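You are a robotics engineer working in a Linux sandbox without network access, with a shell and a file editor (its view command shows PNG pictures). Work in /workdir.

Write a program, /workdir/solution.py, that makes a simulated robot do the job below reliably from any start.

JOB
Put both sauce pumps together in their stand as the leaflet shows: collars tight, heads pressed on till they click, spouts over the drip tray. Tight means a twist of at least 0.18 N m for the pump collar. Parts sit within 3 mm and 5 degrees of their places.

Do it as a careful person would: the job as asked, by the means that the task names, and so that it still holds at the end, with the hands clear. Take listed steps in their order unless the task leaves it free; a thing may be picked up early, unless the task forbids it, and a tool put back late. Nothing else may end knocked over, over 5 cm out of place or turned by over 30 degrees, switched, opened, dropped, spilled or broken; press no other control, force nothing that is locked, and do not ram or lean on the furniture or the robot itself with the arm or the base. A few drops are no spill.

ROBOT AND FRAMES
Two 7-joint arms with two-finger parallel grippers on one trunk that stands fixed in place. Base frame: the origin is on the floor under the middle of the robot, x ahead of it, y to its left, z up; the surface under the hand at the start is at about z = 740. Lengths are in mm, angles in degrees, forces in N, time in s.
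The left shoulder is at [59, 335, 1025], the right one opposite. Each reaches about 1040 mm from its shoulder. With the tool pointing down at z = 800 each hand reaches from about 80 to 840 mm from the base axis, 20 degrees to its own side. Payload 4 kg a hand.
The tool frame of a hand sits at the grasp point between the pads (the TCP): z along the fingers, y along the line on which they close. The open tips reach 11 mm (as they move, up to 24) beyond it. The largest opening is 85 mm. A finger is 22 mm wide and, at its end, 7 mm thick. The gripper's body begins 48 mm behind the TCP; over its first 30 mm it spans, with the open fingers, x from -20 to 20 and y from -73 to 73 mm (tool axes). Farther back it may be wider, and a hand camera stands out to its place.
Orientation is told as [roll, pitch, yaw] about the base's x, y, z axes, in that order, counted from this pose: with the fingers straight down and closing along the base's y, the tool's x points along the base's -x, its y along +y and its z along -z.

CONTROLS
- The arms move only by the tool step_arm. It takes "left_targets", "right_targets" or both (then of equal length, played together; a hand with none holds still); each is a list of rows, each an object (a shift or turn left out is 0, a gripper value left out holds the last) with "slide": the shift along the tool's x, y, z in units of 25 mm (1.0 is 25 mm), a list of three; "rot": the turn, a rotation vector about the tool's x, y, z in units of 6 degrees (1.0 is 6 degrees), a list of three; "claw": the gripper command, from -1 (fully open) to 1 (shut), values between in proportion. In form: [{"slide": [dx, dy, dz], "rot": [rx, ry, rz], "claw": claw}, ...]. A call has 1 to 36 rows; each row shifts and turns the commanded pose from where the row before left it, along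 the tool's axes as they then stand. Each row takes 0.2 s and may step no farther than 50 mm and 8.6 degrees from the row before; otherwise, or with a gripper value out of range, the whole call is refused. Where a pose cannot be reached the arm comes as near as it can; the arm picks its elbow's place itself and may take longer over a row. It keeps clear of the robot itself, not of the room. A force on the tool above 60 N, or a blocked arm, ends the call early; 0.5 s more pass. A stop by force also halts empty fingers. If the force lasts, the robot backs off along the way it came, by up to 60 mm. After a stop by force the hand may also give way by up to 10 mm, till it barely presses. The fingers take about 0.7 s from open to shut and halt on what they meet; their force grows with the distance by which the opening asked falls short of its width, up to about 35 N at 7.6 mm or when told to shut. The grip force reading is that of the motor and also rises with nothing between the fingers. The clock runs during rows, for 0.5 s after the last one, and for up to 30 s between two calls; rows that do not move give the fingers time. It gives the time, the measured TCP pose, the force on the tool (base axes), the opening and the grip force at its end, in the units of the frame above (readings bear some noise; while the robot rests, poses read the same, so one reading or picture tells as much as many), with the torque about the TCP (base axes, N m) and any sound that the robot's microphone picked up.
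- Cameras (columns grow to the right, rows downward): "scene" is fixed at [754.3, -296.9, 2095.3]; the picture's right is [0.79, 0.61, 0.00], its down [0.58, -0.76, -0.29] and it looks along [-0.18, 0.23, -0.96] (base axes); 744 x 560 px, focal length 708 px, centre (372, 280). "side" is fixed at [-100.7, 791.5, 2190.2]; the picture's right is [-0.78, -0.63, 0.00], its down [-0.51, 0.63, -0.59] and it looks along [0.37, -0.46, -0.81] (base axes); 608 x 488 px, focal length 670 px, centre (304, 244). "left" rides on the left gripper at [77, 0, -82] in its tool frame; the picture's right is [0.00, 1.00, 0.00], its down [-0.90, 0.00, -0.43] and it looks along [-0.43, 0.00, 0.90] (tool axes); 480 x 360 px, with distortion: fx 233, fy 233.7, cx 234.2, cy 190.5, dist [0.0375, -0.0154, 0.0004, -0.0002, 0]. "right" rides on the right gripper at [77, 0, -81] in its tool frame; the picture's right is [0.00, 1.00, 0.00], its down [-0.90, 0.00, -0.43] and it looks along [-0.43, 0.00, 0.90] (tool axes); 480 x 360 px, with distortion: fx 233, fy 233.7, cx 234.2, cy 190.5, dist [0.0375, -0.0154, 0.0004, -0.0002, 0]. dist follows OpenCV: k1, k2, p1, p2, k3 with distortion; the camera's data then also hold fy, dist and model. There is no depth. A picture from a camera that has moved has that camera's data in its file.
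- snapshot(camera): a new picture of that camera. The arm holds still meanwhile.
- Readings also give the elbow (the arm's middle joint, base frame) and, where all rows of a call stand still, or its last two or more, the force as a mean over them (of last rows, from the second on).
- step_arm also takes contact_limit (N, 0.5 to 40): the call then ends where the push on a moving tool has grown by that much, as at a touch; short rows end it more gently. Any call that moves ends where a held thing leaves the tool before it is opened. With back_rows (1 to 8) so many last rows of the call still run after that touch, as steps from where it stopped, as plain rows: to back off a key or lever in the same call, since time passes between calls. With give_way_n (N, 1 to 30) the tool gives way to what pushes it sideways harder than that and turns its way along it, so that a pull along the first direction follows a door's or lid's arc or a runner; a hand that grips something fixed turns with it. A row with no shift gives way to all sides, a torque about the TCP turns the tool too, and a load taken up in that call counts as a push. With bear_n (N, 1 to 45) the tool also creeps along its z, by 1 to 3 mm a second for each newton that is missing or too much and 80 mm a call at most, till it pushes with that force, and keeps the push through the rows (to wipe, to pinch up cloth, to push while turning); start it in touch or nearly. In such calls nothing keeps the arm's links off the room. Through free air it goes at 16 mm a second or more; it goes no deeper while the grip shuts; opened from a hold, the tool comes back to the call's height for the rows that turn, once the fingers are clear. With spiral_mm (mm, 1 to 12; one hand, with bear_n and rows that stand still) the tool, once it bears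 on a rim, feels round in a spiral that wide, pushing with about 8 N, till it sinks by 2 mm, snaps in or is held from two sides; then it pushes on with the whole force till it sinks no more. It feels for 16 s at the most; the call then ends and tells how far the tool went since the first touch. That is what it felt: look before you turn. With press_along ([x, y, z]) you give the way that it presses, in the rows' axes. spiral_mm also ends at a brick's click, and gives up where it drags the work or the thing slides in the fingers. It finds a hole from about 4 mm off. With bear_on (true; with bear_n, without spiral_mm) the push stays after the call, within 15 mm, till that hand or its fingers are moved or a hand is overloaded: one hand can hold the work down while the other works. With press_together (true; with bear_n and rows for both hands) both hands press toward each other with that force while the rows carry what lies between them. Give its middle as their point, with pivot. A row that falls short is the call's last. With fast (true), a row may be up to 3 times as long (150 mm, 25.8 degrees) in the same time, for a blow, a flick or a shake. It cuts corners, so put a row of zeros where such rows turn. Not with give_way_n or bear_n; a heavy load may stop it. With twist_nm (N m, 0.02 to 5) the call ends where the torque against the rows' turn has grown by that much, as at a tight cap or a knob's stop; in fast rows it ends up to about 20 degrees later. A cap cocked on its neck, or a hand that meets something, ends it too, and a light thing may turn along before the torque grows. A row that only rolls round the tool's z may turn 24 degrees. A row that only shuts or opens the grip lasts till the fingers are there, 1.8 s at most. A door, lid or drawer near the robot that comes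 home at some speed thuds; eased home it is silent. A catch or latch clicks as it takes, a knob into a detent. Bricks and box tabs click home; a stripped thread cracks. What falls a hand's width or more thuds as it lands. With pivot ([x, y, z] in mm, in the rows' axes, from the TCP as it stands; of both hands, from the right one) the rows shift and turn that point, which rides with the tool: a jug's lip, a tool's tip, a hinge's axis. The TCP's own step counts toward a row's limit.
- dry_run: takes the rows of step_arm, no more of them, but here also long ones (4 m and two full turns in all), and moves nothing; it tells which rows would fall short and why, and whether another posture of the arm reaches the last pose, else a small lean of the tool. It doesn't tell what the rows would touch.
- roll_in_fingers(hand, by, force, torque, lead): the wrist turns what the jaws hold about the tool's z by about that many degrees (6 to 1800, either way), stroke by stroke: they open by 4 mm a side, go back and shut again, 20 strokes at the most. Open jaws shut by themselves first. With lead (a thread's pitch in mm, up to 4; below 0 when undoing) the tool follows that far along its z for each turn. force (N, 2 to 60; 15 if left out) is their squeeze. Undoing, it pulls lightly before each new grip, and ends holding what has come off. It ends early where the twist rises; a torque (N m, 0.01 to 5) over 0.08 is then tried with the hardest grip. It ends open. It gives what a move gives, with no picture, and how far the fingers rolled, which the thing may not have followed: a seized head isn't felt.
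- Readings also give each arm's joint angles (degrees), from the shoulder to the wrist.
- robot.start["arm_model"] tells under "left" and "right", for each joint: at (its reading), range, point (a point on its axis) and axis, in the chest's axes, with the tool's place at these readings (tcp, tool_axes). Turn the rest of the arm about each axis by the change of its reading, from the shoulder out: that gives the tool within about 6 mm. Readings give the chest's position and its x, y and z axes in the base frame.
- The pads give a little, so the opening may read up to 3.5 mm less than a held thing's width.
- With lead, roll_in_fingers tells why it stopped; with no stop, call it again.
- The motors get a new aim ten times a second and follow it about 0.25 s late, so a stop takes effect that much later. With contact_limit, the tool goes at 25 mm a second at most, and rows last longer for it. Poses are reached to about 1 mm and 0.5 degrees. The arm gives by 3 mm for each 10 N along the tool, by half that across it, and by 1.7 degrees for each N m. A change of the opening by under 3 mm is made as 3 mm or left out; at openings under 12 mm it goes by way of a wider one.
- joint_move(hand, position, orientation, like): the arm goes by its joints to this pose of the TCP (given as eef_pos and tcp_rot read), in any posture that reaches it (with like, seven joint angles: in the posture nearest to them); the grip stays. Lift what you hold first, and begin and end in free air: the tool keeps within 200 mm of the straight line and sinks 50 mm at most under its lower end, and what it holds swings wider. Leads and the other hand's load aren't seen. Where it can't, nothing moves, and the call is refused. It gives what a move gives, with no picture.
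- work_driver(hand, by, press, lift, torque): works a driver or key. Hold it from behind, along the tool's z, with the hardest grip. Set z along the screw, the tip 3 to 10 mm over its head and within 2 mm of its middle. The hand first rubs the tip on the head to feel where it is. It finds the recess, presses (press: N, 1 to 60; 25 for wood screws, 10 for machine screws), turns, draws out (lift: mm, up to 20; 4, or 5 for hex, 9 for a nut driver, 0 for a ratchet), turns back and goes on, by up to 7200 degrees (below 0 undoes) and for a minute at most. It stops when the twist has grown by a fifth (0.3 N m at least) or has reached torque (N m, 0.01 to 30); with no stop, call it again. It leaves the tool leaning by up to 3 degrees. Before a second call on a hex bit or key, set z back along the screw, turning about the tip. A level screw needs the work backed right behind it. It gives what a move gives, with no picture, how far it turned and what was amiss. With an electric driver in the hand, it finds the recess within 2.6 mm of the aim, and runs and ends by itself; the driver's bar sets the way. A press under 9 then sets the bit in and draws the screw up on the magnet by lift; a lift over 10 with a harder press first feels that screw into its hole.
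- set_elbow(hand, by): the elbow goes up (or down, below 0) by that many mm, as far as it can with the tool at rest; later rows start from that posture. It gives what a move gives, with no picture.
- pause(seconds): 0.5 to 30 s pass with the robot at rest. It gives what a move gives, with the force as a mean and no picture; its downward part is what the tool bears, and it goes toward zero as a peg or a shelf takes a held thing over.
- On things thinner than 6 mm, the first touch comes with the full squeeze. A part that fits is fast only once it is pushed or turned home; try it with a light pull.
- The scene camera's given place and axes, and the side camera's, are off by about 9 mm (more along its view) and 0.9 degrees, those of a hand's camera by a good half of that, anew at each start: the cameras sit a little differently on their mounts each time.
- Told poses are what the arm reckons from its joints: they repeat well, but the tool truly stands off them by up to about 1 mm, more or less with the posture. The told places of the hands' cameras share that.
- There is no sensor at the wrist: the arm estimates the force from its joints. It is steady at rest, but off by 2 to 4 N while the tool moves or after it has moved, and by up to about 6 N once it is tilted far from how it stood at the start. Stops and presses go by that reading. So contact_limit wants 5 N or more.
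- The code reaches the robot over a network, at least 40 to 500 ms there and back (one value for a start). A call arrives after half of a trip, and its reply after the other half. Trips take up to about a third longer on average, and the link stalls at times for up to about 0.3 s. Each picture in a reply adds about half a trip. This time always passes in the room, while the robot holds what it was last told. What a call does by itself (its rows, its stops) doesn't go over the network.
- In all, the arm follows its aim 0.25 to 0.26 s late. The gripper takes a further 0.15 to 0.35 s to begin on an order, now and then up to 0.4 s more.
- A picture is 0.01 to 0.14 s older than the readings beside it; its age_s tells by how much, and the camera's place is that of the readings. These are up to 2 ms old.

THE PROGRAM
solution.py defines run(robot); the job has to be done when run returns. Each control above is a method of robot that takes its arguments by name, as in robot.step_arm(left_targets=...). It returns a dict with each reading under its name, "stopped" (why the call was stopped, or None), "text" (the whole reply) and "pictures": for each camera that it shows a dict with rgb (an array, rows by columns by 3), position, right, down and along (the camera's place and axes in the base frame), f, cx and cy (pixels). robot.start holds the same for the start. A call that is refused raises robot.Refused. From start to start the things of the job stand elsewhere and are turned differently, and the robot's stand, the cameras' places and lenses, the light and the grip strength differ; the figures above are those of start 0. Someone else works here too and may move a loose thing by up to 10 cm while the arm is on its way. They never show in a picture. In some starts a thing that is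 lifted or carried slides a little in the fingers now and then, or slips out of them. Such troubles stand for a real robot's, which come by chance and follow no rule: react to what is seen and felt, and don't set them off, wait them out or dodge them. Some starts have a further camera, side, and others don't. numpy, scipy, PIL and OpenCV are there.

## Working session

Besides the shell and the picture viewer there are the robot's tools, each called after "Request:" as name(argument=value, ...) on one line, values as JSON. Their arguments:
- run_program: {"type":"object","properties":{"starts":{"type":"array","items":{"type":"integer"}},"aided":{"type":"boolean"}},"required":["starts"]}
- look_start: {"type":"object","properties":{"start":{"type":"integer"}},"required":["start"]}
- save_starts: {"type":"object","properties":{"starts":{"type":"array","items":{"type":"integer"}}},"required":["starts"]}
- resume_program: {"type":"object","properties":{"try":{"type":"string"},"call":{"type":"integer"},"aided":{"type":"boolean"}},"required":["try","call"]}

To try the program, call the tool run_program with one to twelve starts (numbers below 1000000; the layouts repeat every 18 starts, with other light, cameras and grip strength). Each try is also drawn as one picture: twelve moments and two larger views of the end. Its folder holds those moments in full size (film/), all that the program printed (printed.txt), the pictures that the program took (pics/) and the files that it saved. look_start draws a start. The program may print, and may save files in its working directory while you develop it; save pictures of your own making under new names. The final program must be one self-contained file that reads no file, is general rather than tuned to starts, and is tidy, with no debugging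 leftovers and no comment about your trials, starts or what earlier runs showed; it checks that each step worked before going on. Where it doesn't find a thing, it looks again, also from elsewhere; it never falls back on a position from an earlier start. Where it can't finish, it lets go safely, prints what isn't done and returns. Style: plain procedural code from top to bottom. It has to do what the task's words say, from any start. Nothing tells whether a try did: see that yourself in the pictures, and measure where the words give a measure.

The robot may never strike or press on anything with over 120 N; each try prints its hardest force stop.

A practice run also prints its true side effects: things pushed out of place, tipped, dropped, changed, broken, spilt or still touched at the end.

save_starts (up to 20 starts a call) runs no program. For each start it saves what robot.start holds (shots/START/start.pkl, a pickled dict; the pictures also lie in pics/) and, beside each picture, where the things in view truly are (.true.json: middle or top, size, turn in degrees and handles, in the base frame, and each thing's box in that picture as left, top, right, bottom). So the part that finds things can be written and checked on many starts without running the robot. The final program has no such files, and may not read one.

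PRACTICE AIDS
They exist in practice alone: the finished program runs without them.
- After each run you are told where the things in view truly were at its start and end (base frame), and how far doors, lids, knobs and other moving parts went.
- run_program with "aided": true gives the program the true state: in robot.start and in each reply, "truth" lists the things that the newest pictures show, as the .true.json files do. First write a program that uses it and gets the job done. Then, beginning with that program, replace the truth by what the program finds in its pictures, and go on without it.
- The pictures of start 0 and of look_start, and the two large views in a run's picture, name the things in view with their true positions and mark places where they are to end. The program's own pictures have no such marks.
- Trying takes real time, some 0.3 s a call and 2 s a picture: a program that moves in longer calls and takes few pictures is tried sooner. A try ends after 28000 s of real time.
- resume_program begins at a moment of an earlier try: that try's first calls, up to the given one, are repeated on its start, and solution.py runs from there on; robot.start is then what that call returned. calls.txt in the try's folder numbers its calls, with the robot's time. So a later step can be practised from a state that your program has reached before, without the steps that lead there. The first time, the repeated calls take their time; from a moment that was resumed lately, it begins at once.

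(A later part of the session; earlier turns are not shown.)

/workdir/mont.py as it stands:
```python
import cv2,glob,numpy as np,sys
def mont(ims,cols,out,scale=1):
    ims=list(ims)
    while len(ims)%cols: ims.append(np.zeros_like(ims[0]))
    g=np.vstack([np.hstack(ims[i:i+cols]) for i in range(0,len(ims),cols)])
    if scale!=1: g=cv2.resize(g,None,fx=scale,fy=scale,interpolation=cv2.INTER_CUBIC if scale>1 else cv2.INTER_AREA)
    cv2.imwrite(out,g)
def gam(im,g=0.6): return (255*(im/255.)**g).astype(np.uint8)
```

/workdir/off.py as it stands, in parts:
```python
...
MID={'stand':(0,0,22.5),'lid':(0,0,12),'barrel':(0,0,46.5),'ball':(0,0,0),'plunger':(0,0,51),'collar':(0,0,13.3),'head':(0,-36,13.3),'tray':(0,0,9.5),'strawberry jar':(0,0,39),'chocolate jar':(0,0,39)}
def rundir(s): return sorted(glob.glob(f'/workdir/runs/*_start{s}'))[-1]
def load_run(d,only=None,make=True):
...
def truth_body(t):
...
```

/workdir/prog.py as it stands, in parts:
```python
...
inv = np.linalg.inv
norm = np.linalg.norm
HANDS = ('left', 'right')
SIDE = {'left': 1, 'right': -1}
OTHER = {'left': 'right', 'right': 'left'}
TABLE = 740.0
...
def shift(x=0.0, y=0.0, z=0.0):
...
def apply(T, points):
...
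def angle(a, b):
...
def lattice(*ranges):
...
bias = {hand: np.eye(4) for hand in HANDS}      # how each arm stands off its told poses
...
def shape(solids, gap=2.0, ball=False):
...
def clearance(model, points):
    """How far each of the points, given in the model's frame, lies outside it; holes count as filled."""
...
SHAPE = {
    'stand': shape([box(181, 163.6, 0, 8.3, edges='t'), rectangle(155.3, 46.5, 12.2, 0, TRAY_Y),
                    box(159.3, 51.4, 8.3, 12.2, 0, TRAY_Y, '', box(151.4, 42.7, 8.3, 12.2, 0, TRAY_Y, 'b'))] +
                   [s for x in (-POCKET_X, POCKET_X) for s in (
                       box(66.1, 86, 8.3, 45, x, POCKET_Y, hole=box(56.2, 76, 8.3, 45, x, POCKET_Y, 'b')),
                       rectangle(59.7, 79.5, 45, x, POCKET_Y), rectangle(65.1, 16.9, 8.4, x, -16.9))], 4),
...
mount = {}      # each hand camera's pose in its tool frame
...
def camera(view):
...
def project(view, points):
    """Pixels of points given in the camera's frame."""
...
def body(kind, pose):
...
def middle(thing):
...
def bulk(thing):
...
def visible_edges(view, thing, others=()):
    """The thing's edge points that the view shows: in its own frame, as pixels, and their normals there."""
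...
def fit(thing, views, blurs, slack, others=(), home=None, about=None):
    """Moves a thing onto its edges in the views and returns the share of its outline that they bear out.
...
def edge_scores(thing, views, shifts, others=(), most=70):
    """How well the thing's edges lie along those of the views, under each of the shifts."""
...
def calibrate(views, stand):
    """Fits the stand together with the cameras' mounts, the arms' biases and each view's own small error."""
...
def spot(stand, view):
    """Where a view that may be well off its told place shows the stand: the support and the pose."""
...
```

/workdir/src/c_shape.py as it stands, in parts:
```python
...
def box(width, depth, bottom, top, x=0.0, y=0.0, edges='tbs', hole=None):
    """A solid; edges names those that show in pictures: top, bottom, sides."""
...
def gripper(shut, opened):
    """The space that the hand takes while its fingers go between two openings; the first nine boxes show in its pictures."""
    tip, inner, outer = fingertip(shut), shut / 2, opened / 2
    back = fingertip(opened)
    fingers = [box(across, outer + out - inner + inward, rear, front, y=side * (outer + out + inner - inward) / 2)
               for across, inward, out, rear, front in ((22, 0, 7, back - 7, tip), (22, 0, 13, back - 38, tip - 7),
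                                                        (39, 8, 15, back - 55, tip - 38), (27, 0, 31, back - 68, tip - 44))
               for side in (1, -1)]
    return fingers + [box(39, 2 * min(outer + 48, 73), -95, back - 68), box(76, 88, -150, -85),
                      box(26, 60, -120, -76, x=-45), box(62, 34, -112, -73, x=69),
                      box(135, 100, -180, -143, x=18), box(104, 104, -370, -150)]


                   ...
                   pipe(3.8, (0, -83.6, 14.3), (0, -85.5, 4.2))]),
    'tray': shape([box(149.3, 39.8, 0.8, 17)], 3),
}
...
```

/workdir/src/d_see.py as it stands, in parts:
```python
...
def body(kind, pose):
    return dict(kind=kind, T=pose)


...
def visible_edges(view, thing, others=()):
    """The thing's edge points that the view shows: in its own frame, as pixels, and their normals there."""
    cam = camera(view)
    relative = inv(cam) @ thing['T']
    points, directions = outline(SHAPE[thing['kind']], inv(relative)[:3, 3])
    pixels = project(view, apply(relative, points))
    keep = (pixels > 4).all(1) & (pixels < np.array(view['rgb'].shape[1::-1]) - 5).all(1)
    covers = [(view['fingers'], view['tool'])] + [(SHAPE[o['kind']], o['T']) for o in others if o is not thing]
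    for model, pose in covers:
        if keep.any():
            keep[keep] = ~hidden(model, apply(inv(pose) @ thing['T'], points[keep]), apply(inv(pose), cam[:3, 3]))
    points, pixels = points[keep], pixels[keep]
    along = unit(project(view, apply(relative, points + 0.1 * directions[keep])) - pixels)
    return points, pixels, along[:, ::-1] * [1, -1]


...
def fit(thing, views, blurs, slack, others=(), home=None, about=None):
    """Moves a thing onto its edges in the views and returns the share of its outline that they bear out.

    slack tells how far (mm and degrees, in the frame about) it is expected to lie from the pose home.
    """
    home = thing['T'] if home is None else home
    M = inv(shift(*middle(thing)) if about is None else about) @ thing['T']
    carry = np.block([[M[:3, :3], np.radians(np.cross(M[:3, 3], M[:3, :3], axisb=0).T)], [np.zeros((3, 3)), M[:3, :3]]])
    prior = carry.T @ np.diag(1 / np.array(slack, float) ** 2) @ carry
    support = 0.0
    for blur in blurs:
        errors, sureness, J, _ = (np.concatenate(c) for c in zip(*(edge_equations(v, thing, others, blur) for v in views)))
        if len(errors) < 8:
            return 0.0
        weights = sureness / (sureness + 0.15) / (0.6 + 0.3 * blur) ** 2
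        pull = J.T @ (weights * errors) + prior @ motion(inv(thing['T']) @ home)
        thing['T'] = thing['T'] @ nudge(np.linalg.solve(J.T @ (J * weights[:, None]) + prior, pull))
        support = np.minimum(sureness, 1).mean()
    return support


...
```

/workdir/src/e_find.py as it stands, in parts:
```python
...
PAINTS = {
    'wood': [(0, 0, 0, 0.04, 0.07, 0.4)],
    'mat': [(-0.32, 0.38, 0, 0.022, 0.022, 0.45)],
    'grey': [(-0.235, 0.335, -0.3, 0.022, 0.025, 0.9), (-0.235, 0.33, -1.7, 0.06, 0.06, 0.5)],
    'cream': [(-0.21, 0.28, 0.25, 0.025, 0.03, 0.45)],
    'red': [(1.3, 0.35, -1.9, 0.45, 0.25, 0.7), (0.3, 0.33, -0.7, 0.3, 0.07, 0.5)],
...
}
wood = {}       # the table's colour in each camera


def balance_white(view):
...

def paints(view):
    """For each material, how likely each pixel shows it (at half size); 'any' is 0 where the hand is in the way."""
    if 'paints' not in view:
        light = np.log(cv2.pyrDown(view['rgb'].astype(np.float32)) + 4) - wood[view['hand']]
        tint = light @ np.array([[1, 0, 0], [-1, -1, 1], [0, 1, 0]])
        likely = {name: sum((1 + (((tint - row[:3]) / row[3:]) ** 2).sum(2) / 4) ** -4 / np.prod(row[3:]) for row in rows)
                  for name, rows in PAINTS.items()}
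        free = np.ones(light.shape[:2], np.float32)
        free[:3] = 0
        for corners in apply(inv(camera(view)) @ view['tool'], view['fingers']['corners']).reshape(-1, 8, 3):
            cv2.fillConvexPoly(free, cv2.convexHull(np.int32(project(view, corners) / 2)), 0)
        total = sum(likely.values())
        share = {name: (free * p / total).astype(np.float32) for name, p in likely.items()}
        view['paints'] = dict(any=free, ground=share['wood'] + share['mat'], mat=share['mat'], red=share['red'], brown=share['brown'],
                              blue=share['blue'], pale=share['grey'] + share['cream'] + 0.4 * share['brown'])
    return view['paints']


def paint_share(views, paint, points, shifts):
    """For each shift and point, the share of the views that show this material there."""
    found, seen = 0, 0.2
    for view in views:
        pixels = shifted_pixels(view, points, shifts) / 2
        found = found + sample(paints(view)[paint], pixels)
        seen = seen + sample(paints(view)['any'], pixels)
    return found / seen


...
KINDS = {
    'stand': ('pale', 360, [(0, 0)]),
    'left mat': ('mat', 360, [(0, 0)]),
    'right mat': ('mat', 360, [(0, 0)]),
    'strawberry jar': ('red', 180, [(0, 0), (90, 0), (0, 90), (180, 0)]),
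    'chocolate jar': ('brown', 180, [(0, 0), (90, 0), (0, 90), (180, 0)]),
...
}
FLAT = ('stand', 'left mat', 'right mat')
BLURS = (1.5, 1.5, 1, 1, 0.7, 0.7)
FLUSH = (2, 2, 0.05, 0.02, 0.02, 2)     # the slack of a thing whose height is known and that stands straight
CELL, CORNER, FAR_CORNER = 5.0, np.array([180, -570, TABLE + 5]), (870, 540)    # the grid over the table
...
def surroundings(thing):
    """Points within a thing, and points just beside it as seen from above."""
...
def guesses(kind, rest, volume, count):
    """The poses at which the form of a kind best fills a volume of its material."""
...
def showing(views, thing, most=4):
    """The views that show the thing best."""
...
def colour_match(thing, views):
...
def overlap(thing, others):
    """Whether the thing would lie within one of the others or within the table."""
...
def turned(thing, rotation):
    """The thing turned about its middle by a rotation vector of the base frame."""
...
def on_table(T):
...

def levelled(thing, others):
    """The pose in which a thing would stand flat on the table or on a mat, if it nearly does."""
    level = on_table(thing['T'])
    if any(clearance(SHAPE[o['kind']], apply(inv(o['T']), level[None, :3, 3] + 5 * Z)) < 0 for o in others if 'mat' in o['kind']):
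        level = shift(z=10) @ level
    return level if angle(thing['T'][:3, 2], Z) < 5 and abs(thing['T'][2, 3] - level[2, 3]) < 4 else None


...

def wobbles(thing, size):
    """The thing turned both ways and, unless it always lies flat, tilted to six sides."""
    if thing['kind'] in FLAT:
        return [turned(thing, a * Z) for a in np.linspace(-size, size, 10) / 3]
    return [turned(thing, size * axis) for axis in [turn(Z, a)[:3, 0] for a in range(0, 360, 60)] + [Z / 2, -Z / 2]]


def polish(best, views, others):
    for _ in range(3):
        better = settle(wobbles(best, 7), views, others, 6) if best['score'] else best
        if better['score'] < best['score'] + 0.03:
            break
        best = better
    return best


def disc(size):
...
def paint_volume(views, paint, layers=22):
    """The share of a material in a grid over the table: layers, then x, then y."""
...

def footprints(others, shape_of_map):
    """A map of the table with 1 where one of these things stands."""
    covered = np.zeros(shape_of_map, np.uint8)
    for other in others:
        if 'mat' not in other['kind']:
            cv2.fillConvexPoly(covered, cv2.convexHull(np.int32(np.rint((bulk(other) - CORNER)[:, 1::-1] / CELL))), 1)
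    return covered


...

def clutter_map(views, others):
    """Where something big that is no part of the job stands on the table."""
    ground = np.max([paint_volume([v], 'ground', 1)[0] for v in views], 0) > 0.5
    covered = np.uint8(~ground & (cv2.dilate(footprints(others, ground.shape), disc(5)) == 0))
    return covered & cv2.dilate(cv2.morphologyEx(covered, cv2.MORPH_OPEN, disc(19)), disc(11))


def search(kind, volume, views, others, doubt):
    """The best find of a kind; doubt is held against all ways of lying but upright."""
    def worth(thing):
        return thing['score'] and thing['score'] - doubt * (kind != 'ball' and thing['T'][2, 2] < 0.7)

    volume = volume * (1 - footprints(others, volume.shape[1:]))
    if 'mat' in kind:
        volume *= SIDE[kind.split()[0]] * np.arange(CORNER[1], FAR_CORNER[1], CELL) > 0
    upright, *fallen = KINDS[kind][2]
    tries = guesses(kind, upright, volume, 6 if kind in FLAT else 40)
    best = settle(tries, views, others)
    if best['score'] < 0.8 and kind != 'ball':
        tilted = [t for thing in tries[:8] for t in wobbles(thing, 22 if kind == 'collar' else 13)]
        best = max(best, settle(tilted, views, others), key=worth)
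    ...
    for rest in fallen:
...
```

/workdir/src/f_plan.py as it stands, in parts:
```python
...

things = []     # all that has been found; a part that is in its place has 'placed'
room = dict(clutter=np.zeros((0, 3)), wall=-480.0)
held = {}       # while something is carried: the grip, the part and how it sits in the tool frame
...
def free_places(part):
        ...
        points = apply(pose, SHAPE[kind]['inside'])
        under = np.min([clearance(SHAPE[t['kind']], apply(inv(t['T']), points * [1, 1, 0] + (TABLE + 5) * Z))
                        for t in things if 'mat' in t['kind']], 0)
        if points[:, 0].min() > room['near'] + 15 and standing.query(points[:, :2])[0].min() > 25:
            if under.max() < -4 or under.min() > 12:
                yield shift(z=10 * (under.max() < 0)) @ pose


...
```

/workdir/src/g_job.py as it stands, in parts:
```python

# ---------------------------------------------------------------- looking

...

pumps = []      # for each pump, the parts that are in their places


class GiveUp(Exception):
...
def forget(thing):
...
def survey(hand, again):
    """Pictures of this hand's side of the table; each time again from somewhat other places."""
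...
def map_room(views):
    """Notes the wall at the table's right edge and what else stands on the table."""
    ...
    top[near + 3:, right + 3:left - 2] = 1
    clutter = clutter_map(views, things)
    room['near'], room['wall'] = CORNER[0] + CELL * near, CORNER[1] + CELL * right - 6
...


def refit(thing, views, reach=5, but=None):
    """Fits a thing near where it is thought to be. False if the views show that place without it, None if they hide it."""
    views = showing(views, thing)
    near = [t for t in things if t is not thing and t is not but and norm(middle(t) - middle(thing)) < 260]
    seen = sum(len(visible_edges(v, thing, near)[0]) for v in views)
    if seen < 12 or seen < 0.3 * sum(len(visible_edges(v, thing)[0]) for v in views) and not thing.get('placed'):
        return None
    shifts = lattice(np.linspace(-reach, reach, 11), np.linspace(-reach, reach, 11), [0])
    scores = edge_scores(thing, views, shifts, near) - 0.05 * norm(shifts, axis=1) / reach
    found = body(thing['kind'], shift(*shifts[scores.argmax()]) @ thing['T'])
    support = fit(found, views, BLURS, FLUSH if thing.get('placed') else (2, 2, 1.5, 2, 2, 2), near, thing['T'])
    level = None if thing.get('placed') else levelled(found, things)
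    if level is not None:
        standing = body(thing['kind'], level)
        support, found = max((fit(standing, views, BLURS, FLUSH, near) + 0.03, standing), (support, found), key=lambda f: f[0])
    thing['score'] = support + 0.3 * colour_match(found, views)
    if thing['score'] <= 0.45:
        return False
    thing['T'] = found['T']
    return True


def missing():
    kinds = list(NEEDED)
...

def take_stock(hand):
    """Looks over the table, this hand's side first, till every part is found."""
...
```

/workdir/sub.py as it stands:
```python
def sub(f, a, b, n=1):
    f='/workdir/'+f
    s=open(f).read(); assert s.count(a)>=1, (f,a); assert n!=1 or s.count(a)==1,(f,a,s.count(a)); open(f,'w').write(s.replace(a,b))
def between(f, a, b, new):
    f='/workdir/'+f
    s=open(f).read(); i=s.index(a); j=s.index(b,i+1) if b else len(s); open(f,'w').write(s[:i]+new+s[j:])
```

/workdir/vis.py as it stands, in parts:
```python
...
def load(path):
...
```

```bash
cd /workdir && python - <<'E'
import pickle,glob
for d in sorted(glob.glob('runs/01[456]_*')):
    L=pickle.load(open(d+'/log.pkl','rb'))
    if not any('snap' in r.get('text','') and n=='step_arm' for n,k,r in L): continue
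    s=[r for n,k,r in L if n=='snapshot' and r.get('truth')]
    T={}
    for r in s[-6:]:
        for t in r['truth']:
            if t['name'] in('pump head','pump plunger','pump stand') and (t['centre'][2]>830 or 'stand' in t['name']): T[(t['name'],round(t['centre'][0]/25),round(t['centre'][1]/25))]=t
    print(d[5:],[(t['name'][5:9],[int(x) for x in t['centre']],int(t['yaw']),t['tilt']) for t in T.values()])
E
./tv.sh runs/016_start106 355 386 all | cut -c1-195 | grep -v "refit None"
```

```text
014_start3 [('stan', [473, 5, 762], 157, 0), ('plun', [415, -12, 842], -139, 0), ('plun', [504, -47, 842], 174, 0), ('head', [428, 21, 896], 158, 0), ('head', [518, -14, 895], 157, 1)]
014_start8 [('stan', [472, -54, 762], -143, 0), ('plun', [534, -54, 842], -162, 0), ('plun', [456, -114, 842], -123, 0), ('head', [434, -85, 895], -143, 2), ('head', [513, -26, 895], -143, 0)]
015_start107 [('stan', [558, -5, 762], 167, 0), ('plun', [503, -29, 842], 111, 0), ('plun', [597, -51, 842], -66, 0), ('head', [512, 6, 894], 166, 2), ('head', [605, -16, 895], 167, 1)]
016_start102 [('stan', [359, 2, 762], -121, 0), ('plun', [366, -60, 842], 20, 0), ('plun', [417, 24, 842], 25, 0), ('head', [335, -42, 895], -121, 1), ('head', [386, 43, 895], -121, 0)]
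016_start106 [('stan', [502, -62, 762], -93, 0), ('plun', [537, -111, 842], -72, 0), ('plun', [543, -16, 842], -161, 0), ('head', [508, -15, 898], -92, 4)]
016_start110 [('stan', [454, 11, 762], -100, 0), ('plun', [481, -44, 842], -164, 0), ('plun', [499, 53, 842], 97, 0), ('head', [446, -38, 895], -101, 0), ('head', [463, 59, 895], -100, 0)]
 356 p97 839.1 in hand moved(tool) [-0.6 0.2 0.5] [0.1 0.4 0.3] w 33.7 head [472.7 7.4 923.8] yaw -93 tilt 0.5 sc 0.60 | err [-0.3 0.4 -1.2] tyaw -92.0 ttilt 0
 356 p97 839.1 < refit True plunger [542.2 -16.3 841.2] yaw -93 tilt 0.0 sc 0.55 | err [ 0.2 -0.3 -0.8] tyaw -164.0 ttilt 0 
 359 p98 842.2 in hand moved(tool) [-0.2 0. 0.4] [0.3 0.1 0.3] w 33.7 head [506.3 -13.8 912.7] yaw -93 tilt 0.1 sc 0.62 | err [-0.7 0.2 -1.3] tyaw -92.0 ttilt 0
 359 p98 842.2 < refit True plunger [540.5 -12.7 841.2] yaw -93 tilt 0.0 sc 0.49 | err [-1.5 3.3 -0.8] tyaw -164.0 ttilt 0 
 360 p98 842.2 ! step_arm left {'contact_limit': 6} row 4 (left hand): touch c [] [541.4, -12.1, 929.0] F [-0.4, -1.8, -0.1] w 33.7
 362 p99 845.8 in hand moved(tool) [-0.1 0. 0.2] [ 0.2 -0.1 0.2] w 33.7 head [504.1 -10.7 912. ] yaw -93 tilt 0.3 sc 0.64 | err [-0.9 0.3 -2. ] tyaw -92.0 ttilt 0
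 362 p99 845.8 < refit True plunger [539.5 -15. 841.2] yaw -93 tilt 0.0 sc 0.45 | err [-2.5 1. -0.8] tyaw -164.0 ttilt 0 
 363 p99 845.8 ! step_arm left {'contact_limit': 6} row 3 (left hand): touch c [] [539.4, -15.2, 929.0] F [-0.7, -1.1, -0.8] w 33.7
 364 p99 848.0 ! step_arm left {'bear_n': 10, 'spiral_mm': 4} None [] [544.6, -16.5, 922.8] F [-5.8, 0.7, 6.7] w 33.7
 365 p99 865.6 ! step_arm left {'bear_n': 18} None ['heard: snap'] [544.7, -17.1, 918.0] F [-6.8, 1.0, 17.5] w 33.7
 365 p99 868.0 < insert True w 33.7 54.8 
 368 p100 871.5 < refit True head [507.9 -14.4 894.5] yaw -93 tilt 0.0 sc 0.80 | err [-0.1 0.6 -3.5] tyaw -92.0 ttilt 4 
 368 p100 871.5 < refit True head [507.4 -14.3 894.6] yaw -93 tilt 3.0 sc 0.86 | err [-0.6 0.7 -3.4] tyaw -92.0 ttilt 4 
 370 p101 875.6 < refit True head [508.5 -14.7 894.6] yaw -94 tilt 0.0 sc 0.70 | err [ 0.5 0.3 -3.4] tyaw -92.0 ttilt 4 
 370 p101 875.6 < refit True head [507.9 -15.3 897.7] yaw -92 tilt 5.0 sc 0.82 | err [-0.1 -0.3 -0.3] tyaw -92.0 ttilt 4 
 372 p102 882.2 < refit True head [508.2 -14.9 894.6] yaw -93 tilt 0.0 sc 0.62 | err [ 0.2 0.1 -3.4] tyaw -92.0 ttilt 4 
 372 p102 882.2 < refit True head [507.8 -15.3 896.9] yaw -92 tilt 3.9 sc 0.69 | err [-0.2 -0.3 -1.1] tyaw -92.0 ttilt 4 
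 372 p102 882.2 < in_place False w 46.5 54.8 
 372 p102 882.2 > take_stock missing ['head']
```

```bash
cd /workdir && python - <<'E'
import pickle,glob,re
for d in sorted(glob.glob('runs/01[56]_*')):
    L=pickle.load(open(d+'/log.pkl','rb'))
    for i,(n,k,r) in enumerate(L):
        if n=='roll_in_fingers':
            h=k['hand']; o=[r[h+'_torque'][2]]
            for n2,k2,r2 in L[i+1:i+7]:
                if n2!='step_arm': break
                o.append(r2[h+'_torque'][2])
            print(d[5:],h[0],re.findall(r'rolled: (\S+)',r['text']),'rose' in r['text'],r[h+'_eef_pos'][2],o)
E
./tv.sh runs/016_start105 280 330 all | grep "collar\|tighten\|in_place" | cut -c1-150 | tail -12
```

```text
015_start107 r ['725.0'] True 865.9 [-0.33, -0.35, -0.12, 0.47, 0.03, -0.12]
015_start107 l ['712.0'] True 866.2 [0.03, 0.02, 0.0, 0.52, 0.04, 0.01]
016_start100 r ['720.0'] True 865.8 [-0.02, -0.03, 0.05, 0.21, 0.39, 0.02, -0.07]
016_start102 l ['712.0'] True 864.9 [0.0, 0.01, 0.07, 0.47, 0.04, 0.0]
016_start102 r ['722.0'] True 865.3 [-0.14, -0.13, -0.11, 0.39, -0.19, -0.15]
016_start103 r ['717.0'] True 864.3 [-0.15, -0.13, -0.13, 0.34, -0.24, -0.26]
016_start103 r ['716.0'] True 865.0 [-0.08, -0.07, -0.16, 0.09, -0.01, 0.08, -0.23]
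016_start105 l ['721.0'] True 864.6 [0.03, 0.03, 0.09, 0.52, 0.05, 0.04]
016_start105 r ['721.0'] True 863.4 [-0.2, -0.2, -0.17, 0.34, -0.22, -0.19]
016_start106 l ['712.0'] True 865.1 [0.07, 0.07, 0.26, 0.35, 0.5, 0.15, 0.02]
016_start106 r ['733.0'] True 865.9 [0.09, 0.09, 0.32, 0.78, -0.08, -0.01]
016_start107 r ['702.0'] True 865.7 [-0.11, -0.11, -0.24, 0.56, -0.25, -0.34]
016_start107 l ['709.0'] True 866.0 [-0.1, -0.05, 0.12, 0.42, -0.01, -0.13]
016_start109 l ['722.0'] True 864.6 [-0.13, -0.1, -0.1, 0.47, 0.02, -0.14]
016_start109 r ['717.0'] True 865.0 [0.04, 0.03, 0.03, 0.31, 0.21, 0.34, -0.05]
016_start110 r ['728.0'] True 865.2 [0.04, 0.04, 0.1, 0.2, 0.56, 0.06, 0.12]
016_start110 l ['692.0'] True 864.9 [-0.04, -0.03, 0.03, 0.36, 0.01, -0.05]
 303 p85 603.1 < tighten ('left', True) w 54.7 23.7 
 304 p86 603.1 < refit True collar [544.7 -40.2 845.5] yaw -79 tilt 0.0 sc 0.80 | err [-1.3 0.8 -0.5] tyaw 27.0 ttilt 0 
 304 p86 603.1 < refit True collar [544.7 -40.2 845.3] yaw -79 tilt 1.5 sc 0.85 | err [-1.3 0.8 -0.7] tyaw 27.0 ttilt 0 
 306 p87 607.8 < refit True collar [544.8 -40.5 845.5] yaw -79 tilt 0.0 sc 0.81 | err [-1.2 0.5 -0.5] tyaw 27.0 ttilt 0 
 306 p87 607.8 < refit True collar [544.9 -40.5 845.7] yaw -79 tilt 1.5 sc 0.84 | err [-1.1 0.5 -0.3] tyaw 27.0 ttilt 0 
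 306 p87 607.8 < in_place True w 54.7 23.7 
 306 p87 607.8 == install collar
 311 p88 618.0 < refit True collar [ 379.9 -179.3 763.3] yaw -135 tilt 0.0 sc 0.85 | err [-0.1 0.7 0.3] tyaw -90.0 ttilt 0 
 313 p89 619.9 < refit True collar [ 380.1 -180. 763.3] yaw -135 tilt 0.0 sc 0.78 | err [0.1 0. 0.3] tyaw -90.0 ttilt 0 
 313 p89 619.9 < refit True collar [ 380.1 -179.8 763.3] yaw -135 tilt 0.0 sc 0.81 | err [0.1 0.2 0.3] tyaw -90.0 ttilt 0 
 318 p90 629.8 in hand moved(tool) [-0.7 0.1 -0.2] [-0. 1. 0.] w 40.5 collar [499.8 28.8 923.6] yaw -139 tilt 1.1 sc 0.61 | err [-0.2 -0.2 -0.4] tyaw 
 321 p91 632.6 in hand moved(tool) [ 0.2 0.1 -0.1] [-0.1 0.5 0. ] w 40.5 collar [529.5 54.7 912.7] yaw -139 tilt 0.6 sc 0.64 | err [-0.5 -0.3 -0.3] ty
```

```bash
cd /workdir && cp -r src /tmp/src_016 && python - <<'E'
from sub import *
sub('src/c_shape.py',"(39, 8, 15, back - 55, tip - 38), (27, 0, 31, back - 68, tip - 44))","(39, np.clip(inner - 7, 0, 8), 15, back - 55, tip - 38),\n                                                        (27, 0, 31, back - 68, tip - 44))")
sub('src/c_shape.py',"box(149.3, 39.8, 0.8, 17)","box(149.3, 39.8, 0, 17)")
sub('src/d_see.py',"""    points, pixels = points[keep], pixels[keep]
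    along =""","""    keep = np.flatnonzero(keep)
    keep = keep[np.sort(np.unique(np.rint(pixels[keep] / 1.4) @ [1, 1000], return_index=True)[1])]
    points, pixels = points[keep], pixels[keep]
    along =""")
sub('src/d_see.py',"""        support = np.minimum(sureness, 1).mean()
""","""        support, thing['edges'] = np.minimum(sureness, 1).mean(), len(errors)
""")
sub('src/d_see.py',"return dict(kind=kind, T=pose)","return dict(kind=kind, T=pose, edges=0)")
E
./tv.sh runs/016_start105 328 400 all | grep "collar\|tighten\|in_place" | cut -c1-150 | head -14; cat t10.py
```

```text
 333 p91 721.5 < tighten ('right', True) w 54.7 55.7 
 334 p92 721.5 < refit True collar [526.3 53.6 845.4] yaw -79 tilt 0.0 sc 0.70 | err [-0.7 -0.4 -0.6] tyaw -108.0 ttilt 0 
 334 p92 721.5 < refit True collar [526.3 53.6 844.9] yaw -79 tilt 2.2 sc 0.77 | err [-0.7 -0.4 -1.1] tyaw -108.0 ttilt 0 
 336 p93 726.2 < refit True collar [526.7 53.7 845.4] yaw -79 tilt 0.0 sc 0.70 | err [-0.3 -0.3 -0.6] tyaw -108.0 ttilt 0 
 336 p93 726.2 < refit True collar [526.8 53.8 845.9] yaw -79 tilt 1.9 sc 0.72 | err [-0.2 -0.2 -0.1] tyaw -108.0 ttilt 0 
 338 p94 732.5 < refit True collar [526.6 53.8 845.4] yaw -79 tilt 0.0 sc 0.73 | err [-0.4 -0.2 -0.6] tyaw -108.0 ttilt 0 
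 338 p94 732.5 < refit True collar [526.8 53.9 845.7] yaw -79 tilt 1.9 sc 0.74 | err [-0.2 -0.1 -0.3] tyaw -108.0 ttilt 0 
 338 p94 732.5 < in_place False w 54.7 55.7 
 338 p94 732.5 > take_stock missing ['collar']
 354 p101 759.4 < search collar [206. 21.6 771.6] yaw -96 tilt 95.7 sc 0.52 | err [-321. -32.4 -74.4] tyaw -108.0 ttilt 0 
 370 p108 790.0 < search collar [215.1 173.4 789.1] yaw 98 tilt 93.7 sc 0.37 | err [-311.9 119.4 -56.9] tyaw -108.0 ttilt 0 
 387 p115 820.7 < search collar [206.8 50.6 761. ] yaw -91 tilt 75.9 sc 0.61 | err [-320.2 -3.4 -85. ] tyaw -108.0 ttilt 0 
 394 p116 835.4 < refit False collar [206.8 50.6 761. ] yaw 0 tilt 75.9 sc 0.10 | err [-320.2 -3.4 -85. ] tyaw -108.0 ttilt 0 
 394 p116 835.4 > take_stock missing ['collar']
from off import *
C=pickle.load(open('cal.pkl','rb')); BB=pickle.load(open('bodies.pkl','rb'))
def dist(a,b):
    return norm(middle(a)-middle(b)), angle(a['T'][:3,2],b['T'][:3,2])*(a['kind']!='ball')
for s in map(int,sys.argv[1:]):
    V,tr=load_run(rundir(s)); B=BB[s]; balance_white(V[0]); balance_white(V[10]); t0=time.time(); txt=''
    for h in HANDS: mount[h]=np.eye(4)
    G=guesses('stand',(0,0),paint_volume(V[:1],'pale',10),12)
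    R=[spot(body('stand',on_table(g['T'])),V[0]) for g in G[:8]]; sup,T=max(R,key=lambda r:r[0])
    eye=camera(V[0])[:3,3]; st=body('stand',on_table(shift(*(T[:3,3]-eye)*(TABLE-T[2,3])/(T[2,3]-eye[2]))@T)); e=motion(inv(B[0]['T'])@st['T'])
    txt+=f"st {sup:.2f} {e[[0,1,5]].round()}"
    SV=V[0:4]+V[10:14]; s0=[]
    for v in SV:
        u,T=spot(st,v); s0.append(u); v['own']=inv(camera(v))@st['T']@inv(T)@camera(v)
    calibrate(SV,[st],[[20,20,.5,.2,.2,5]],[1,1,1,.7,.7,.7]); txt+=f" {min(s0):.2f} {norm(motion(inv(B[0]['T'])@st['T'])):.1f} t{time.time()-t0:.0f}|"
    for v in V: v.pop('paints',0)
    VV=V[0:1]+V[4:11]+V[14:20]; F=[st]; vol={}; cl=clutter_map(VV,F)
    for k in ['left mat','right mat','strawberry jar','chocolate jar','tray']+[k for k in ['lid','head','collar','barrel','plunger','ball'] for _ in 'ab']:
        p=KINDS[k][0]
        if p not in vol: vol[p]=paint_volume(VV,p)*(1-cl)
        f=search(k,vol[p],VV,F,.15)
        if not f['score']: txt+=f' {k[:3]} NONE'; continue
        F.append(f); b=[b for b in B if b['kind']==k]
        d=min(dist(f,q) for q in b) if b else (0,0)
        txt+=f" {k[:3]}{f['score']*100:.0f}"+(f"!!({d[0]:.0f},{d[1]:.0f})" if d[0]>2.5 or d[1]>5 else '')+(f"@{f['T'][1,3]:.0f}" if 'mat' in k else '')
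    print(s,txt,round(time.time()-t0,1),flush=True)
    pickle.dump(F,open(f'v/found{s}.pkl','wb'))
    cv2.imwrite(f'v/cl{s}.png',(clutter_map(VV,F)*150+footprints(F,cl.shape)*100)[::-1,::-1])
```

```bash
cd /workdir && python - <<'E'
from sub import *
f='src/e_find.py'
sub(f,"""wood = {}       # the table's colour in each camera
""","""wood = {}       # the table's colour in each camera
backdrop = []   # views of the table with the parts left out
""")
between(f,"def paints(view):","def paint_share(","""def leave_out(view, solids):
    \"\"\"Marks the pixels of these solids, given by their corners in the base frame, as showing nothing.\"\"\"
    free = np.ones_like(paints(view)['any'])
    for corners in apply(inv(camera(view)), solids).reshape(-1, 8, 3):
        if corners[:, 2].max() > 20:
            cv2.fillConvexPoly(free, cv2.convexHull(np.int32(project(view, corners) / 2)), 0)
    return dict(view, paints={name: free * share for name, share in paints(view).items()})


def paints(view):
    \"\"\"For each material, how likely each pixel shows it (at half size); 'any' is 0 where the hand is in the way.\"\"\"
    if 'paints' not in view:
        light = np.log(cv2.pyrDown(view['rgb'].astype(np.float32)) + 4) - wood[view['hand']]
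        tint = light @ np.array([[1, 0, 0], [-1, -1, 1], [0, 1, 0]])
        likely = {name: sum((1 + (((tint - row[:3]) / row[3:]) ** 2).sum(2) / 4) ** -4 / np.prod(row[3:]) for row in rows)
                  for name, rows in PAINTS.items()}
        share = {name: (p / sum(likely.values())).astype(np.float32) for name, p in likely.items()}
        share.update(any=np.ones_like(share['red']), ground=share['wood'] + share['mat'],
                     pale=share['grey'] + share['cream'] + 0.4 * share['brown'])
        share['any'][:3] = 0
        view['paints'] = {name: share[name] * share['any'] for name in ('any', 'ground', 'mat', 'red', 'brown', 'blue', 'pale')}
        view.update(leave_out(view, apply(view['tool'], view['fingers']['corners'])))
    return view['paints']


""")
sub(f,"""    found, seen = 0, 0.2
""","""    found, seen = np.zeros((len(shifts), len(points)), np.float32), 0.2
""")
sub(f,"""FLAT = ('stand', 'left mat', 'right mat')
""","""FLAT = ('stand', 'left mat', 'right mat')
things = []     # all that has been found, the stand first; a part that is in its place has 'placed'
""")
sub('src/f_plan.py',"things = []     # all that has been found; a part that is in its place has 'placed'\n","")
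between(f,"def levelled(","def wobbles(",'''def ground(points):
    """The height of the table, or of a mat on it, under each of the points."""
    probes = points * [1, 1, 0] + (TABLE + 5) * Z
    return TABLE + sum((10 * (clearance(SHAPE[t['kind']], apply(inv(t['T']), probes)) < 0) for t in things if 'mat' in t['kind']),
                       np.zeros(len(points))).clip(0, 10)


def fit_loose(thing, views, slack, others):
    """Fits a loose thing. Where it can, it rests on the table or a mat, and level unless it lies across a mat's edge."""
    kind, support = thing['kind'], fit(thing, views, BLURS, slack, others)
    up = thing['T'][2, :3]
    level = turned(thing, np.degrees(np.cross(thing['T'][:3, :3] @ np.rint(up), Z)))
    foot = bulk(level)[bulk(level)[:, 2] < bulk(level)[:, 2].min() + 3]
    flat = (abs(up).max() if KINDS[kind][1] == 180 else abs(up[2])) > 0.99 and ground(middle(level)[None]) == ground(foot).max()
    rested = level if flat and kind != 'ball' else body(kind, thing['T'])
    lowest = middle(rested)[None] - 7 * Z if kind == 'ball' else bulk(rested)
    height, ray = (lowest[:, 2] - ground(lowest)).min(), middle(rested) - camera(views[0])[:3, 3]
    if abs(height) < 9:
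        rested['T'] = shift(*-height * ray / ray[2]) @ rested['T']
        resting_support = fit(rested, views, BLURS[1:], FLUSH if flat else (2, 2, 0.1, 1, 1, 2), others)
        if resting_support > support - 0.15:
            thing.update(rested)
            return resting_support
    return support - 0.1


def neighbours(thing, reach):
    return [t for t in things if t is not thing and norm(middle(t) - middle(thing)) < reach]


def settle(tries, views, reach=9):
    """Of rough poses of a thing, the one that the views bear out best after a fit."""
    shifts = lattice(np.linspace(-reach, reach, 11), np.linspace(-reach, reach, 11), (-5, 0, 5))
    ranked = []
    for thing in tries:
        scores = edge_scores(thing, showing(views, thing), shifts)
        ranked.append((scores.max(), body(thing['kind'], shift(*shifts[scores.argmax()]) @ thing['T'])))
    best = dict(score=0, edges=0)
    for _, thing in sorted(ranked, key=lambda r: -r[0])[:4]:
        seen_in, near = showing(views, thing), neighbours(thing, 150)
        if not seen_in:
            continue
        if thing['kind'] in FLAT:
            support = fit(thing, seen_in, BLURS, (4, 4, 0.3, 0.05, 0.05, 4), near, on_table(thing['T']))
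        else:
            support = fit_loose(thing, seen_in, (4, 4, 4, 4, 4, 4), near)
        before = paint_share(backdrop, KINDS[thing['kind']][0], surroundings(thing)[0], np.zeros((1, 3))).mean()
        thing['score'] = 0 if overlap(thing, near) else support + 0.3 * colour_match(thing, seen_in) - 0.5 * before
        best = max(best, thing, key=lambda t: t['score'])
    return best


''')
sub(f,"def polish(best, views, others):","def polish(best, views):")
sub(f,"settle(wobbles(best, 7), views, others, 6)","settle(wobbles(best, 7), views, 6)")
sub(f,"def footprints(others, shape_of_map):\n    \"\"\"A map of the table with 1 where one of these things stands.\"\"\"","def footprints(shape_of_map):\n    \"\"\"A map of the table with 1 where a known thing stands.\"\"\"")
sub(f,"    for other in others:\n        if 'mat' not in other['kind']:","    for other in things:\n        if 'mat' not in other['kind']:")
sub(f,"def clutter_map(views, others):","def clutter_map(views):")
sub(f,"""    ground = np.max([paint_volume([v], 'ground', 1)[0] for v in views], 0) > 0.5
    covered = np.uint8(~ground & (cv2.dilate(footprints(others, ground.shape), disc(5)) == 0))""","""    bare = np.max([paint_volume([v], 'ground', 1)[0] for v in views], 0) > 0.5
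    covered = np.uint8(~bare & (cv2.dilate(footprints(bare.shape), disc(5)) == 0))""")
between(f,"def search(",None,'''def search(kind, volume, views, belief):
    """The best find of a kind; belief (up to 1) tells how likely it is to lie otherwise than upright."""
    def worth(thing):
        return thing['score'] and max(thing['score'] - 0.45, 0.001) * thing['edges'] ** 0.5 * (1 if thing['T'][2, 2] > 0.7 else belief)

    volume = volume * (1 - footprints(volume.shape[1:]))
    if 'mat' in kind:
        volume *= SIDE[kind.split()[0]] * np.arange(CORNER[1], FAR_CORNER[1], CELL) > 0
    upright, *fallen = KINDS[kind][2]
    tries = guesses(kind, upright, volume, 6 if kind in FLAT else 40)
    best = settle(tries, views)
    if best['score'] < 0.8 and kind != 'ball':
        tilted = [t for thing in tries[:8] for t in wobbles(thing, 22 if kind == 'collar' else 13)]
        best = max(best, settle(tilted, views), key=worth)
    best = polish(best, views)
    for rest in fallen:
        if best['score'] - 0.45 < 0.6 * belief:
            best = max(best, polish(settle(guesses(kind, rest, volume, 10), views), views), key=worth)
    return best
''')
f='src/f_plan.py'
sub(f,"""        under = np.min([clearance(SHAPE[t['kind']], apply(inv(t['T']), points * [1, 1, 0] + (TABLE + 5) * Z))
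                        for t in things if 'mat' in t['kind']], 0)
        if points[:, 0].min() > room['near'] + 15 and standing.query(points[:, :2])[0].min() > 25:
            if under.max() < -4 or under.min() > 12:
                yield shift(z=10 * (under.max() < 0)) @ pose
""","""        under = ground(np.vstack([points + offset for offset in lattice((-7, 7), (-7, 7), [0])]))
        if points[:, 0].min() > room['near'] + 15 and standing.query(points[:, :2])[0].min() > 25 and under.min() == under.max():
            yield shift(z=under[0] - TABLE) @ pose
""")
f='src/g_job.py'
sub(f,"clutter_map(views, things)","clutter_map(views)")
between(f,"def refit(","def missing(",'''def refit(thing, views, reach=5, but=None):
    """Fits a thing near where it is thought to be. False if the views show that place without it, None if they hide it."""
    views = showing(views, thing)
    near = [t for t in neighbours(thing, 260) if t is not but]
    seen = sum(len(visible_edges(v, thing, near)[0]) for v in views)
    if seen < 12 or seen < 0.3 * sum(len(visible_edges(v, thing)[0]) for v in views) and not thing.get('placed'):
        return None
    shifts = lattice(np.linspace(-reach, reach, 11), np.linspace(-reach, reach, 11), [0])
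    scores = edge_scores(thing, views, shifts, near) - 0.05 * norm(shifts, axis=1) / reach
    found = body(thing['kind'], shift(*shifts[scores.argmax()]) @ thing['T'])
    if thing.get('placed'):
        support = fit(found, views, BLURS, FLUSH, near, thing['T'])
    else:
        support = fit_loose(found, views, (2, 2, 1.5, 2, 2, 2), near)
    thing['score'] = support + 0.3 * colour_match(found, views)
    if thing['score'] <= 0.45:
        return False
    thing['T'] = found['T']
    return True


''')
between(f,"def take_stock(","# ------",'''def find_missing(views, doubt):
    """Adds the parts that these views show and that aren't known yet."""
    volumes = {}
    for kind in missing():
        paint = KINDS[kind][0]
        if paint not in volumes:
            volumes[paint] = (paint_volume(views, paint) - paint_volume(backdrop, paint)).clip(0) * room['open']
        found = search(kind, volumes[paint], views, 0.9 if kind in dropped else 0.6)
        if found['score'] > 0.6 - doubt:
            things.append(found)


def first_survey():
    views = survey('right', 0) + survey('left', 0)
    map_room(views)
    find_missing(views, 0)
    map_room(views)
    if not missing():
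        parts = np.vstack([apply(t['T'], SHAPE[t['kind']]['corners']) for t in things if t['kind'] not in FLAT])
        backdrop.extend(leave_out(view, parts) for view in views)


def look_for(kind, hand):
    """Looks over the table, this hand's side first, till no part of this kind is missing."""
    for again in range(3):
        views = []
        for side in (hand, OTHER[hand]):
            if kind in missing():
                views += survey(side, again)
                for thing in things[:]:
                    if not thing.get('placed') and thing['kind'] not in FLAT and refit(thing, views) is False:
                        forget(thing)
                find_missing(views, 0.03 * again)


''')
sub(f,"""pumps = []      # for each pump, the parts that are in their places
""","""pumps = []      # for each pump, the parts that are in their places
dropped = set()     # the kinds of which a part has fallen
""")
E
cat > t10.py <<'E'
from off import *
C=pickle.load(open('cal.pkl','rb')); BB=pickle.load(open('bodies.pkl','rb'))
def dist(a,b):
    return norm(middle(a)-middle(b)), angle(a['T'][:3,2],b['T'][:3,2])*(a['kind']!='ball')
for s in map(int,sys.argv[1:]):
    mount.clear(); bias.update({h:np.eye(4) for h in HANDS}); things.clear(); backdrop.clear()
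    V,tr=load_run(rundir(s)); balance_white(V[0]); balance_white(V[10]); t0=time.time(); txt=''
    B=[truth_body(t) for t in tr]
    G=guesses('stand',(0,0),paint_volume(V[:1],'pale',10),12)
    R=[spot(body('stand',on_table(g['T'])),V[0]) for g in G[:8]]; sup,T=max(R,key=lambda r:r[0])
    eye=camera(V[0])[:3,3]; st=body('stand',on_table(shift(*(T[:3,3]-eye)*(TABLE-T[2,3])/(T[2,3]-eye[2]))@T))
    SV=V[0:4]+V[10:14]; s0=[]
    for v in SV:
        u,T=spot(st,v); s0.append(u); v['own']=inv(camera(v))@st['T']@inv(T)@camera(v)
    calibrate(SV,st); st['T']=on_table(st['T']); st['placed']=True; things.append(st)
    for v in V[4:10]+V[14:]: v['tool']=bias[v['hand']]@v['tool']
    for v in V: v.pop('paints',0)
    VV=V[0:1]+V[4:11]+V[14:20]
    map_room(VV); find_missing(VV,0)
    for f in things[1:]:
        k=f['kind']; b=[b for b in B if b['kind']==k]
        if b:
            q=min(b,key=lambda q:norm(middle(q)-middle(f)))['truth']; d=norm(apply(f['T'],np.array(MID[k]))-q['centre']),abs(angle(f['T'][:3,2],Z)-q['tilt'])*(k!='ball')
        else: d=(0,0)
        txt+=f" {k[:3]}{f['score']*100:.0f}"+(f"!!({d[0]:.0f},{d[1]:.0f})" if d[0]>2.5 or d[1]>5 else '')
    print(s,txt,'MISSING' if missing() else '',missing() or '',round(time.time()-t0),flush=True)
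E
cat par.sh; ./par.sh t10.py
```

```text
export OMP_NUM_THREADS=1 OPENBLAS_NUM_THREADS=1; python -c "import off"; python $1 $(seq 36 44) > /tmp/o1 2>&1 & sleep 2; python $1 $(seq 45 53) > /tmp/o2 2>&1; wait; cat /tmp/o1 /tmp/o2bash: ./par.sh: Permission denied
```

```bash
cd /workdir && chmod +x par.sh && ./par.sh t10.py
```

```text
36  lef72 str85 cho60 tra73 lid92 lid72 hea86 hea77 col87 col77 bar80 bar74 plu75 bal97 bal81 MISSING ['right mat', 'plunger'] 31
37  lef83 rig76 str93 cho79 tra96 lid98 lid88 hea101 hea98 col106 col105 bar85 bar91 plu80 plu73 bal113 bal109   20
38  lef77 rig73 str91 cho85 tra96 lid101 lid97 hea99 hea87 col103 col99 bar92 bar88 plu79 plu77 bal113 bal110   19
39  lef79 rig81 str91 cho86 tra88 lid97 lid96 hea104 hea98 col108 col105 bar89 bar88 plu82 plu75 bal114 bal104   17
40  lef78 rig81 str88 cho84 tra87 lid98 lid97 hea106 hea92 col106 col102 bar94 bar83 plu80 plu74 bal117 bal111   20
41  lef85 rig76 str94 cho84 tra102 lid100 lid80 hea96 hea86 col108 col104 bar87 bar86 plu87 plu80 bal114 bal101   16
42  lef81 rig80 str90 cho82 tra93 lid100 lid94 hea104 hea98 col107 col97 bar90 bar89 plu80 plu81 bal120 bal103   17
43  lef78 rig69 str90 cho72 tra86 lid104 lid93 hea99 hea96 col103 col95 bar86 bar85 plu78 plu76 bal108 bal93   21
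44  lef81 rig77 str84 cho68 tra82 lid95 lid94 hea93 hea94 col106 col96 bar87 bar81 plu69 plu67 bal105 bal103   20
45  lef74 rig77 str82 cho76 tra82 lid96 lid81 hea99 hea91 col103 col90 bar85 bar84 plu77 plu69 bal116 bal91   22
46  lef72 rig82 str85 cho87 tra101 lid100 lid97 hea92 hea83!!(4,7) col109 col97 bar87 bar84 plu78 plu77 bal114 bal112   18
47  lef83 rig80 str92 cho82 tra93 lid101 lid97 hea104 hea84!!(4,7) col109 col103 bar95 bar93 plu85 plu79 bal112 bal111   16
48  lef87 rig79 str95 cho77 tra92 lid101 lid77 hea92 hea92 col110 col105 bar92 bar86 plu82 plu75 bal116 bal107   22
49  lef79 rig72 str83 cho83 tra100 lid92 lid87 hea83 hea69!!(4,7) col101 col88 bar80 bar78 plu74 plu63 bal102 bal99   28
50  lef70 rig84 str91 cho84 tra80 lid102 lid96 hea101 hea101 col104 col100 bar99 bar90 plu83 plu73 bal108 bal106   18
51  lef77 rig77 str90 cho75 tra78 lid95 lid86 hea97 hea91 col102 col94 bar88 bar84 plu77 plu69 bal111 bal84   22
52  lef84 rig78 str87 cho85 tra88 lid99 lid95 hea99 hea86 col106 col103 bar88 bar84 plu80 plu75 bal109 bal88   20
53  lef73 rig75 str87 cho87 tra85 lid97 lid93 hea101 hea92 col106 col89 bar91 bar81 plu74 plu72 bal110 bal100   20
```

```bash
cd /workdir && python - <<'E'
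from sub import *
f='src/e_find.py'
between(f,"    foot = bulk(level)[","    rested = level if","""    heights = bulk(level)[:, 2] - bulk(level)[:, 2].min()
    base = ground(bulk(level)[heights < 3].mean(0)[None])
    flat = (abs(up).max() if KINDS[kind][1] == 180 else abs(up[2])) > 0.99 and (base + heights + 1 > ground(bulk(level))).all()
""")
E
cat > /tmp/p.py <<'E'
_s=P.search
def s2(kind,*a):
    r=_s(kind,*a)
    if r['score']<.66: print(kind,round(r['score'],2),'T' in r and (middle(r),r['T'][:2,0]))
    return r
P.search=s2
E
sed '2r /tmp/p.py' t10.py > t10b.py; python t10b.py 36 46 49; python - <<'E'
import cv2,glob
f=sorted(glob.glob('/workdir/runs/012_start36/pics/*.png')); f=[x for x in f if not x.split('/')[-1].startswith('000')]
import numpy as np
cv2.imwrite('/workdir/v/a.png',np.hstack([cv2.imread(f[i]) for i in (15,17,19)]))
E
```

```text
right mat 0.59 (array([ 546.84, -257.31,  754.34]), array([1.  , 0.01]))
chocolate jar 0.6 (array([ 683.44, -311.74,  783.38]), array([0.99, 0.15]))
plunger 0.53 (array([ 531.75, -298.76,  801.27]), array([0.99, 0.11]))
36  lef72 str85 cho60 tra73 lid92 lid72 hea86 hea77 col87 col77 bar80 bar74 plu75 bal97 bal81 MISSING ['right mat', 'plunger'] 31
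46  lef72 rig82 str85 cho87 tra101 lid100 lid97 hea92 hea83!!(4,7) col109 col97 bar87 bar84 plu78 plu77 bal114 bal112   19
plunger 0.63 (array([542.93, 223.5 , 802.  ]), array([ 0.99, -0.11]))
49  lef79 rig72 str83 cho83 tra100 lid92 lid87 hea83 hea69!!(4,7) col101 col88 bar80 bar78 plu74 plu63 bal102 bal99   24
```

View /workdir/v/a.png

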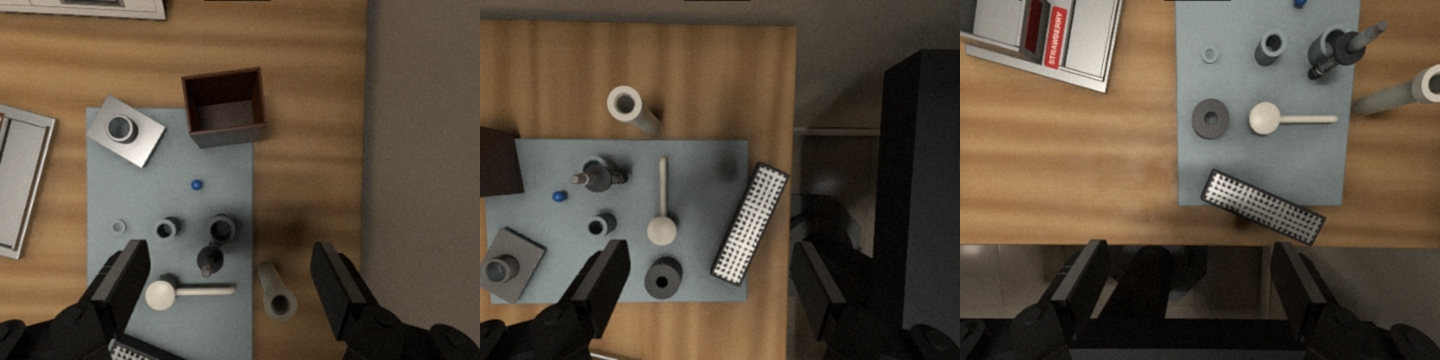

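```bash
cd /workdir && cat > t30.py <<'E'
import re,glob,sys,numpy as np,collections
R=collections.defaultdict(lambda:([],[]))
for a in sys.argv[1:]:
  for f in glob.glob('runs/%s_*/trace.txt'%a):
    for l in open(f):
        m=re.search(r'< refit (True|False) (.*?) \[(.*?)\].* sc (\S+) \| err \[(.*?)\]',l)
        if m:
            e=np.linalg.norm([float(x) for x in m[5].split()]); p=[float(x) for x in m[3].split()]
            k=m[2].split()[-1]+(' hi' if p[2]>825 else '')
            if e<6: R[k][0].append(float(m[4]))
            elif e>15: R[k][1].append(float(m[4]))
for k,(a,b) in sorted(R.items()): print(k,len(a),'present',np.sort(a)[:5],np.round(np.median(a),2) if a else '','absent',np.sort(b)[::-1][:6])
E
python t30.py 015 016; python - <<'E'
from off import *
for s in (46,49):
    V,tr=load_run(rundir(s),lambda i:False); print([t for t in tr if t['name']=='pump head'])
E
```

```text
ball 197 present [0.67 0.71 0.71 0.74 0.76] 1.06 absent []
barrel 312 present [0.42 0.46 0.47 0.47 0.48] 0.78 absent [0.3  0.28 0.26 0.19 0.12 0.11]
collar 263 present [0.65 0.7  0.74 0.76 0.78] 1.01 absent [0.41 0.1 ]
collar hi 42 present [0.68 0.68 0.7  0.7  0.72] 0.78 absent []
head 269 present [0.52 0.61 0.62 0.64 0.65] 0.96 absent [0.21 0.17 0.09 0.08]
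head hi 16 present [0.61 0.62 0.64 0.69 0.7 ] 0.82 absent []
jar 212 present [0.39 0.53 0.54 0.54 0.54] 0.77 absent [0.46 0.22 0.17]
lid 142 present [0.65 0.66 0.75 0.77 0.78] 0.92 absent []
lid hi 128 present [0.63 0.64 0.64 0.66 0.67] 0.84 absent [0.59]
plunger 231 present [0.37 0.56 0.57 0.57 0.57] 0.73 absent [0.36 0.34 0.31 0.31 0.3  0.28]
plunger hi 114 present [0.13 0.18 0.2  0.22 0.35] 0.61 absent [0.37]
stand 58 present [0.43 0.52 0.55 0.57 0.63] 0.92 absent []
tray 103 present [0.72 0.8  0.82 0.83 0.83] 0.95 absent []
[{'name': 'pump head', 'centre': [309.0, 298.0, 760.0], 'size': [34.0, 106.0, 27.0], 'yaw': -106.0, 'tilt': 7, 'foot_top_z': [740.0, 780.0]}, {'name': 'pump head', 'centre': [408.0, -307.0, 760.0], 'size': [34.0, 106.0, 27.0], 'yaw': 5.0, 'tilt': 7, 'foot_top_z': [740.0, 780.0]}]
[{'name': 'pump head', 'centre': [320.0, 160.0, 760.0], 'size': [34.0, 106.0, 27.0], 'yaw': -51.0, 'tilt': 7, 'foot_top_z': [740.0, 780.0]}, {'name': 'pump head', 'centre': [536.0, -430.0, 753.0], 'size': [34.0, 106.0, 27.0], 'yaw': 93.0, 'tilt': 0, 'foot_top_z': [740.0, 767.0]}]
```

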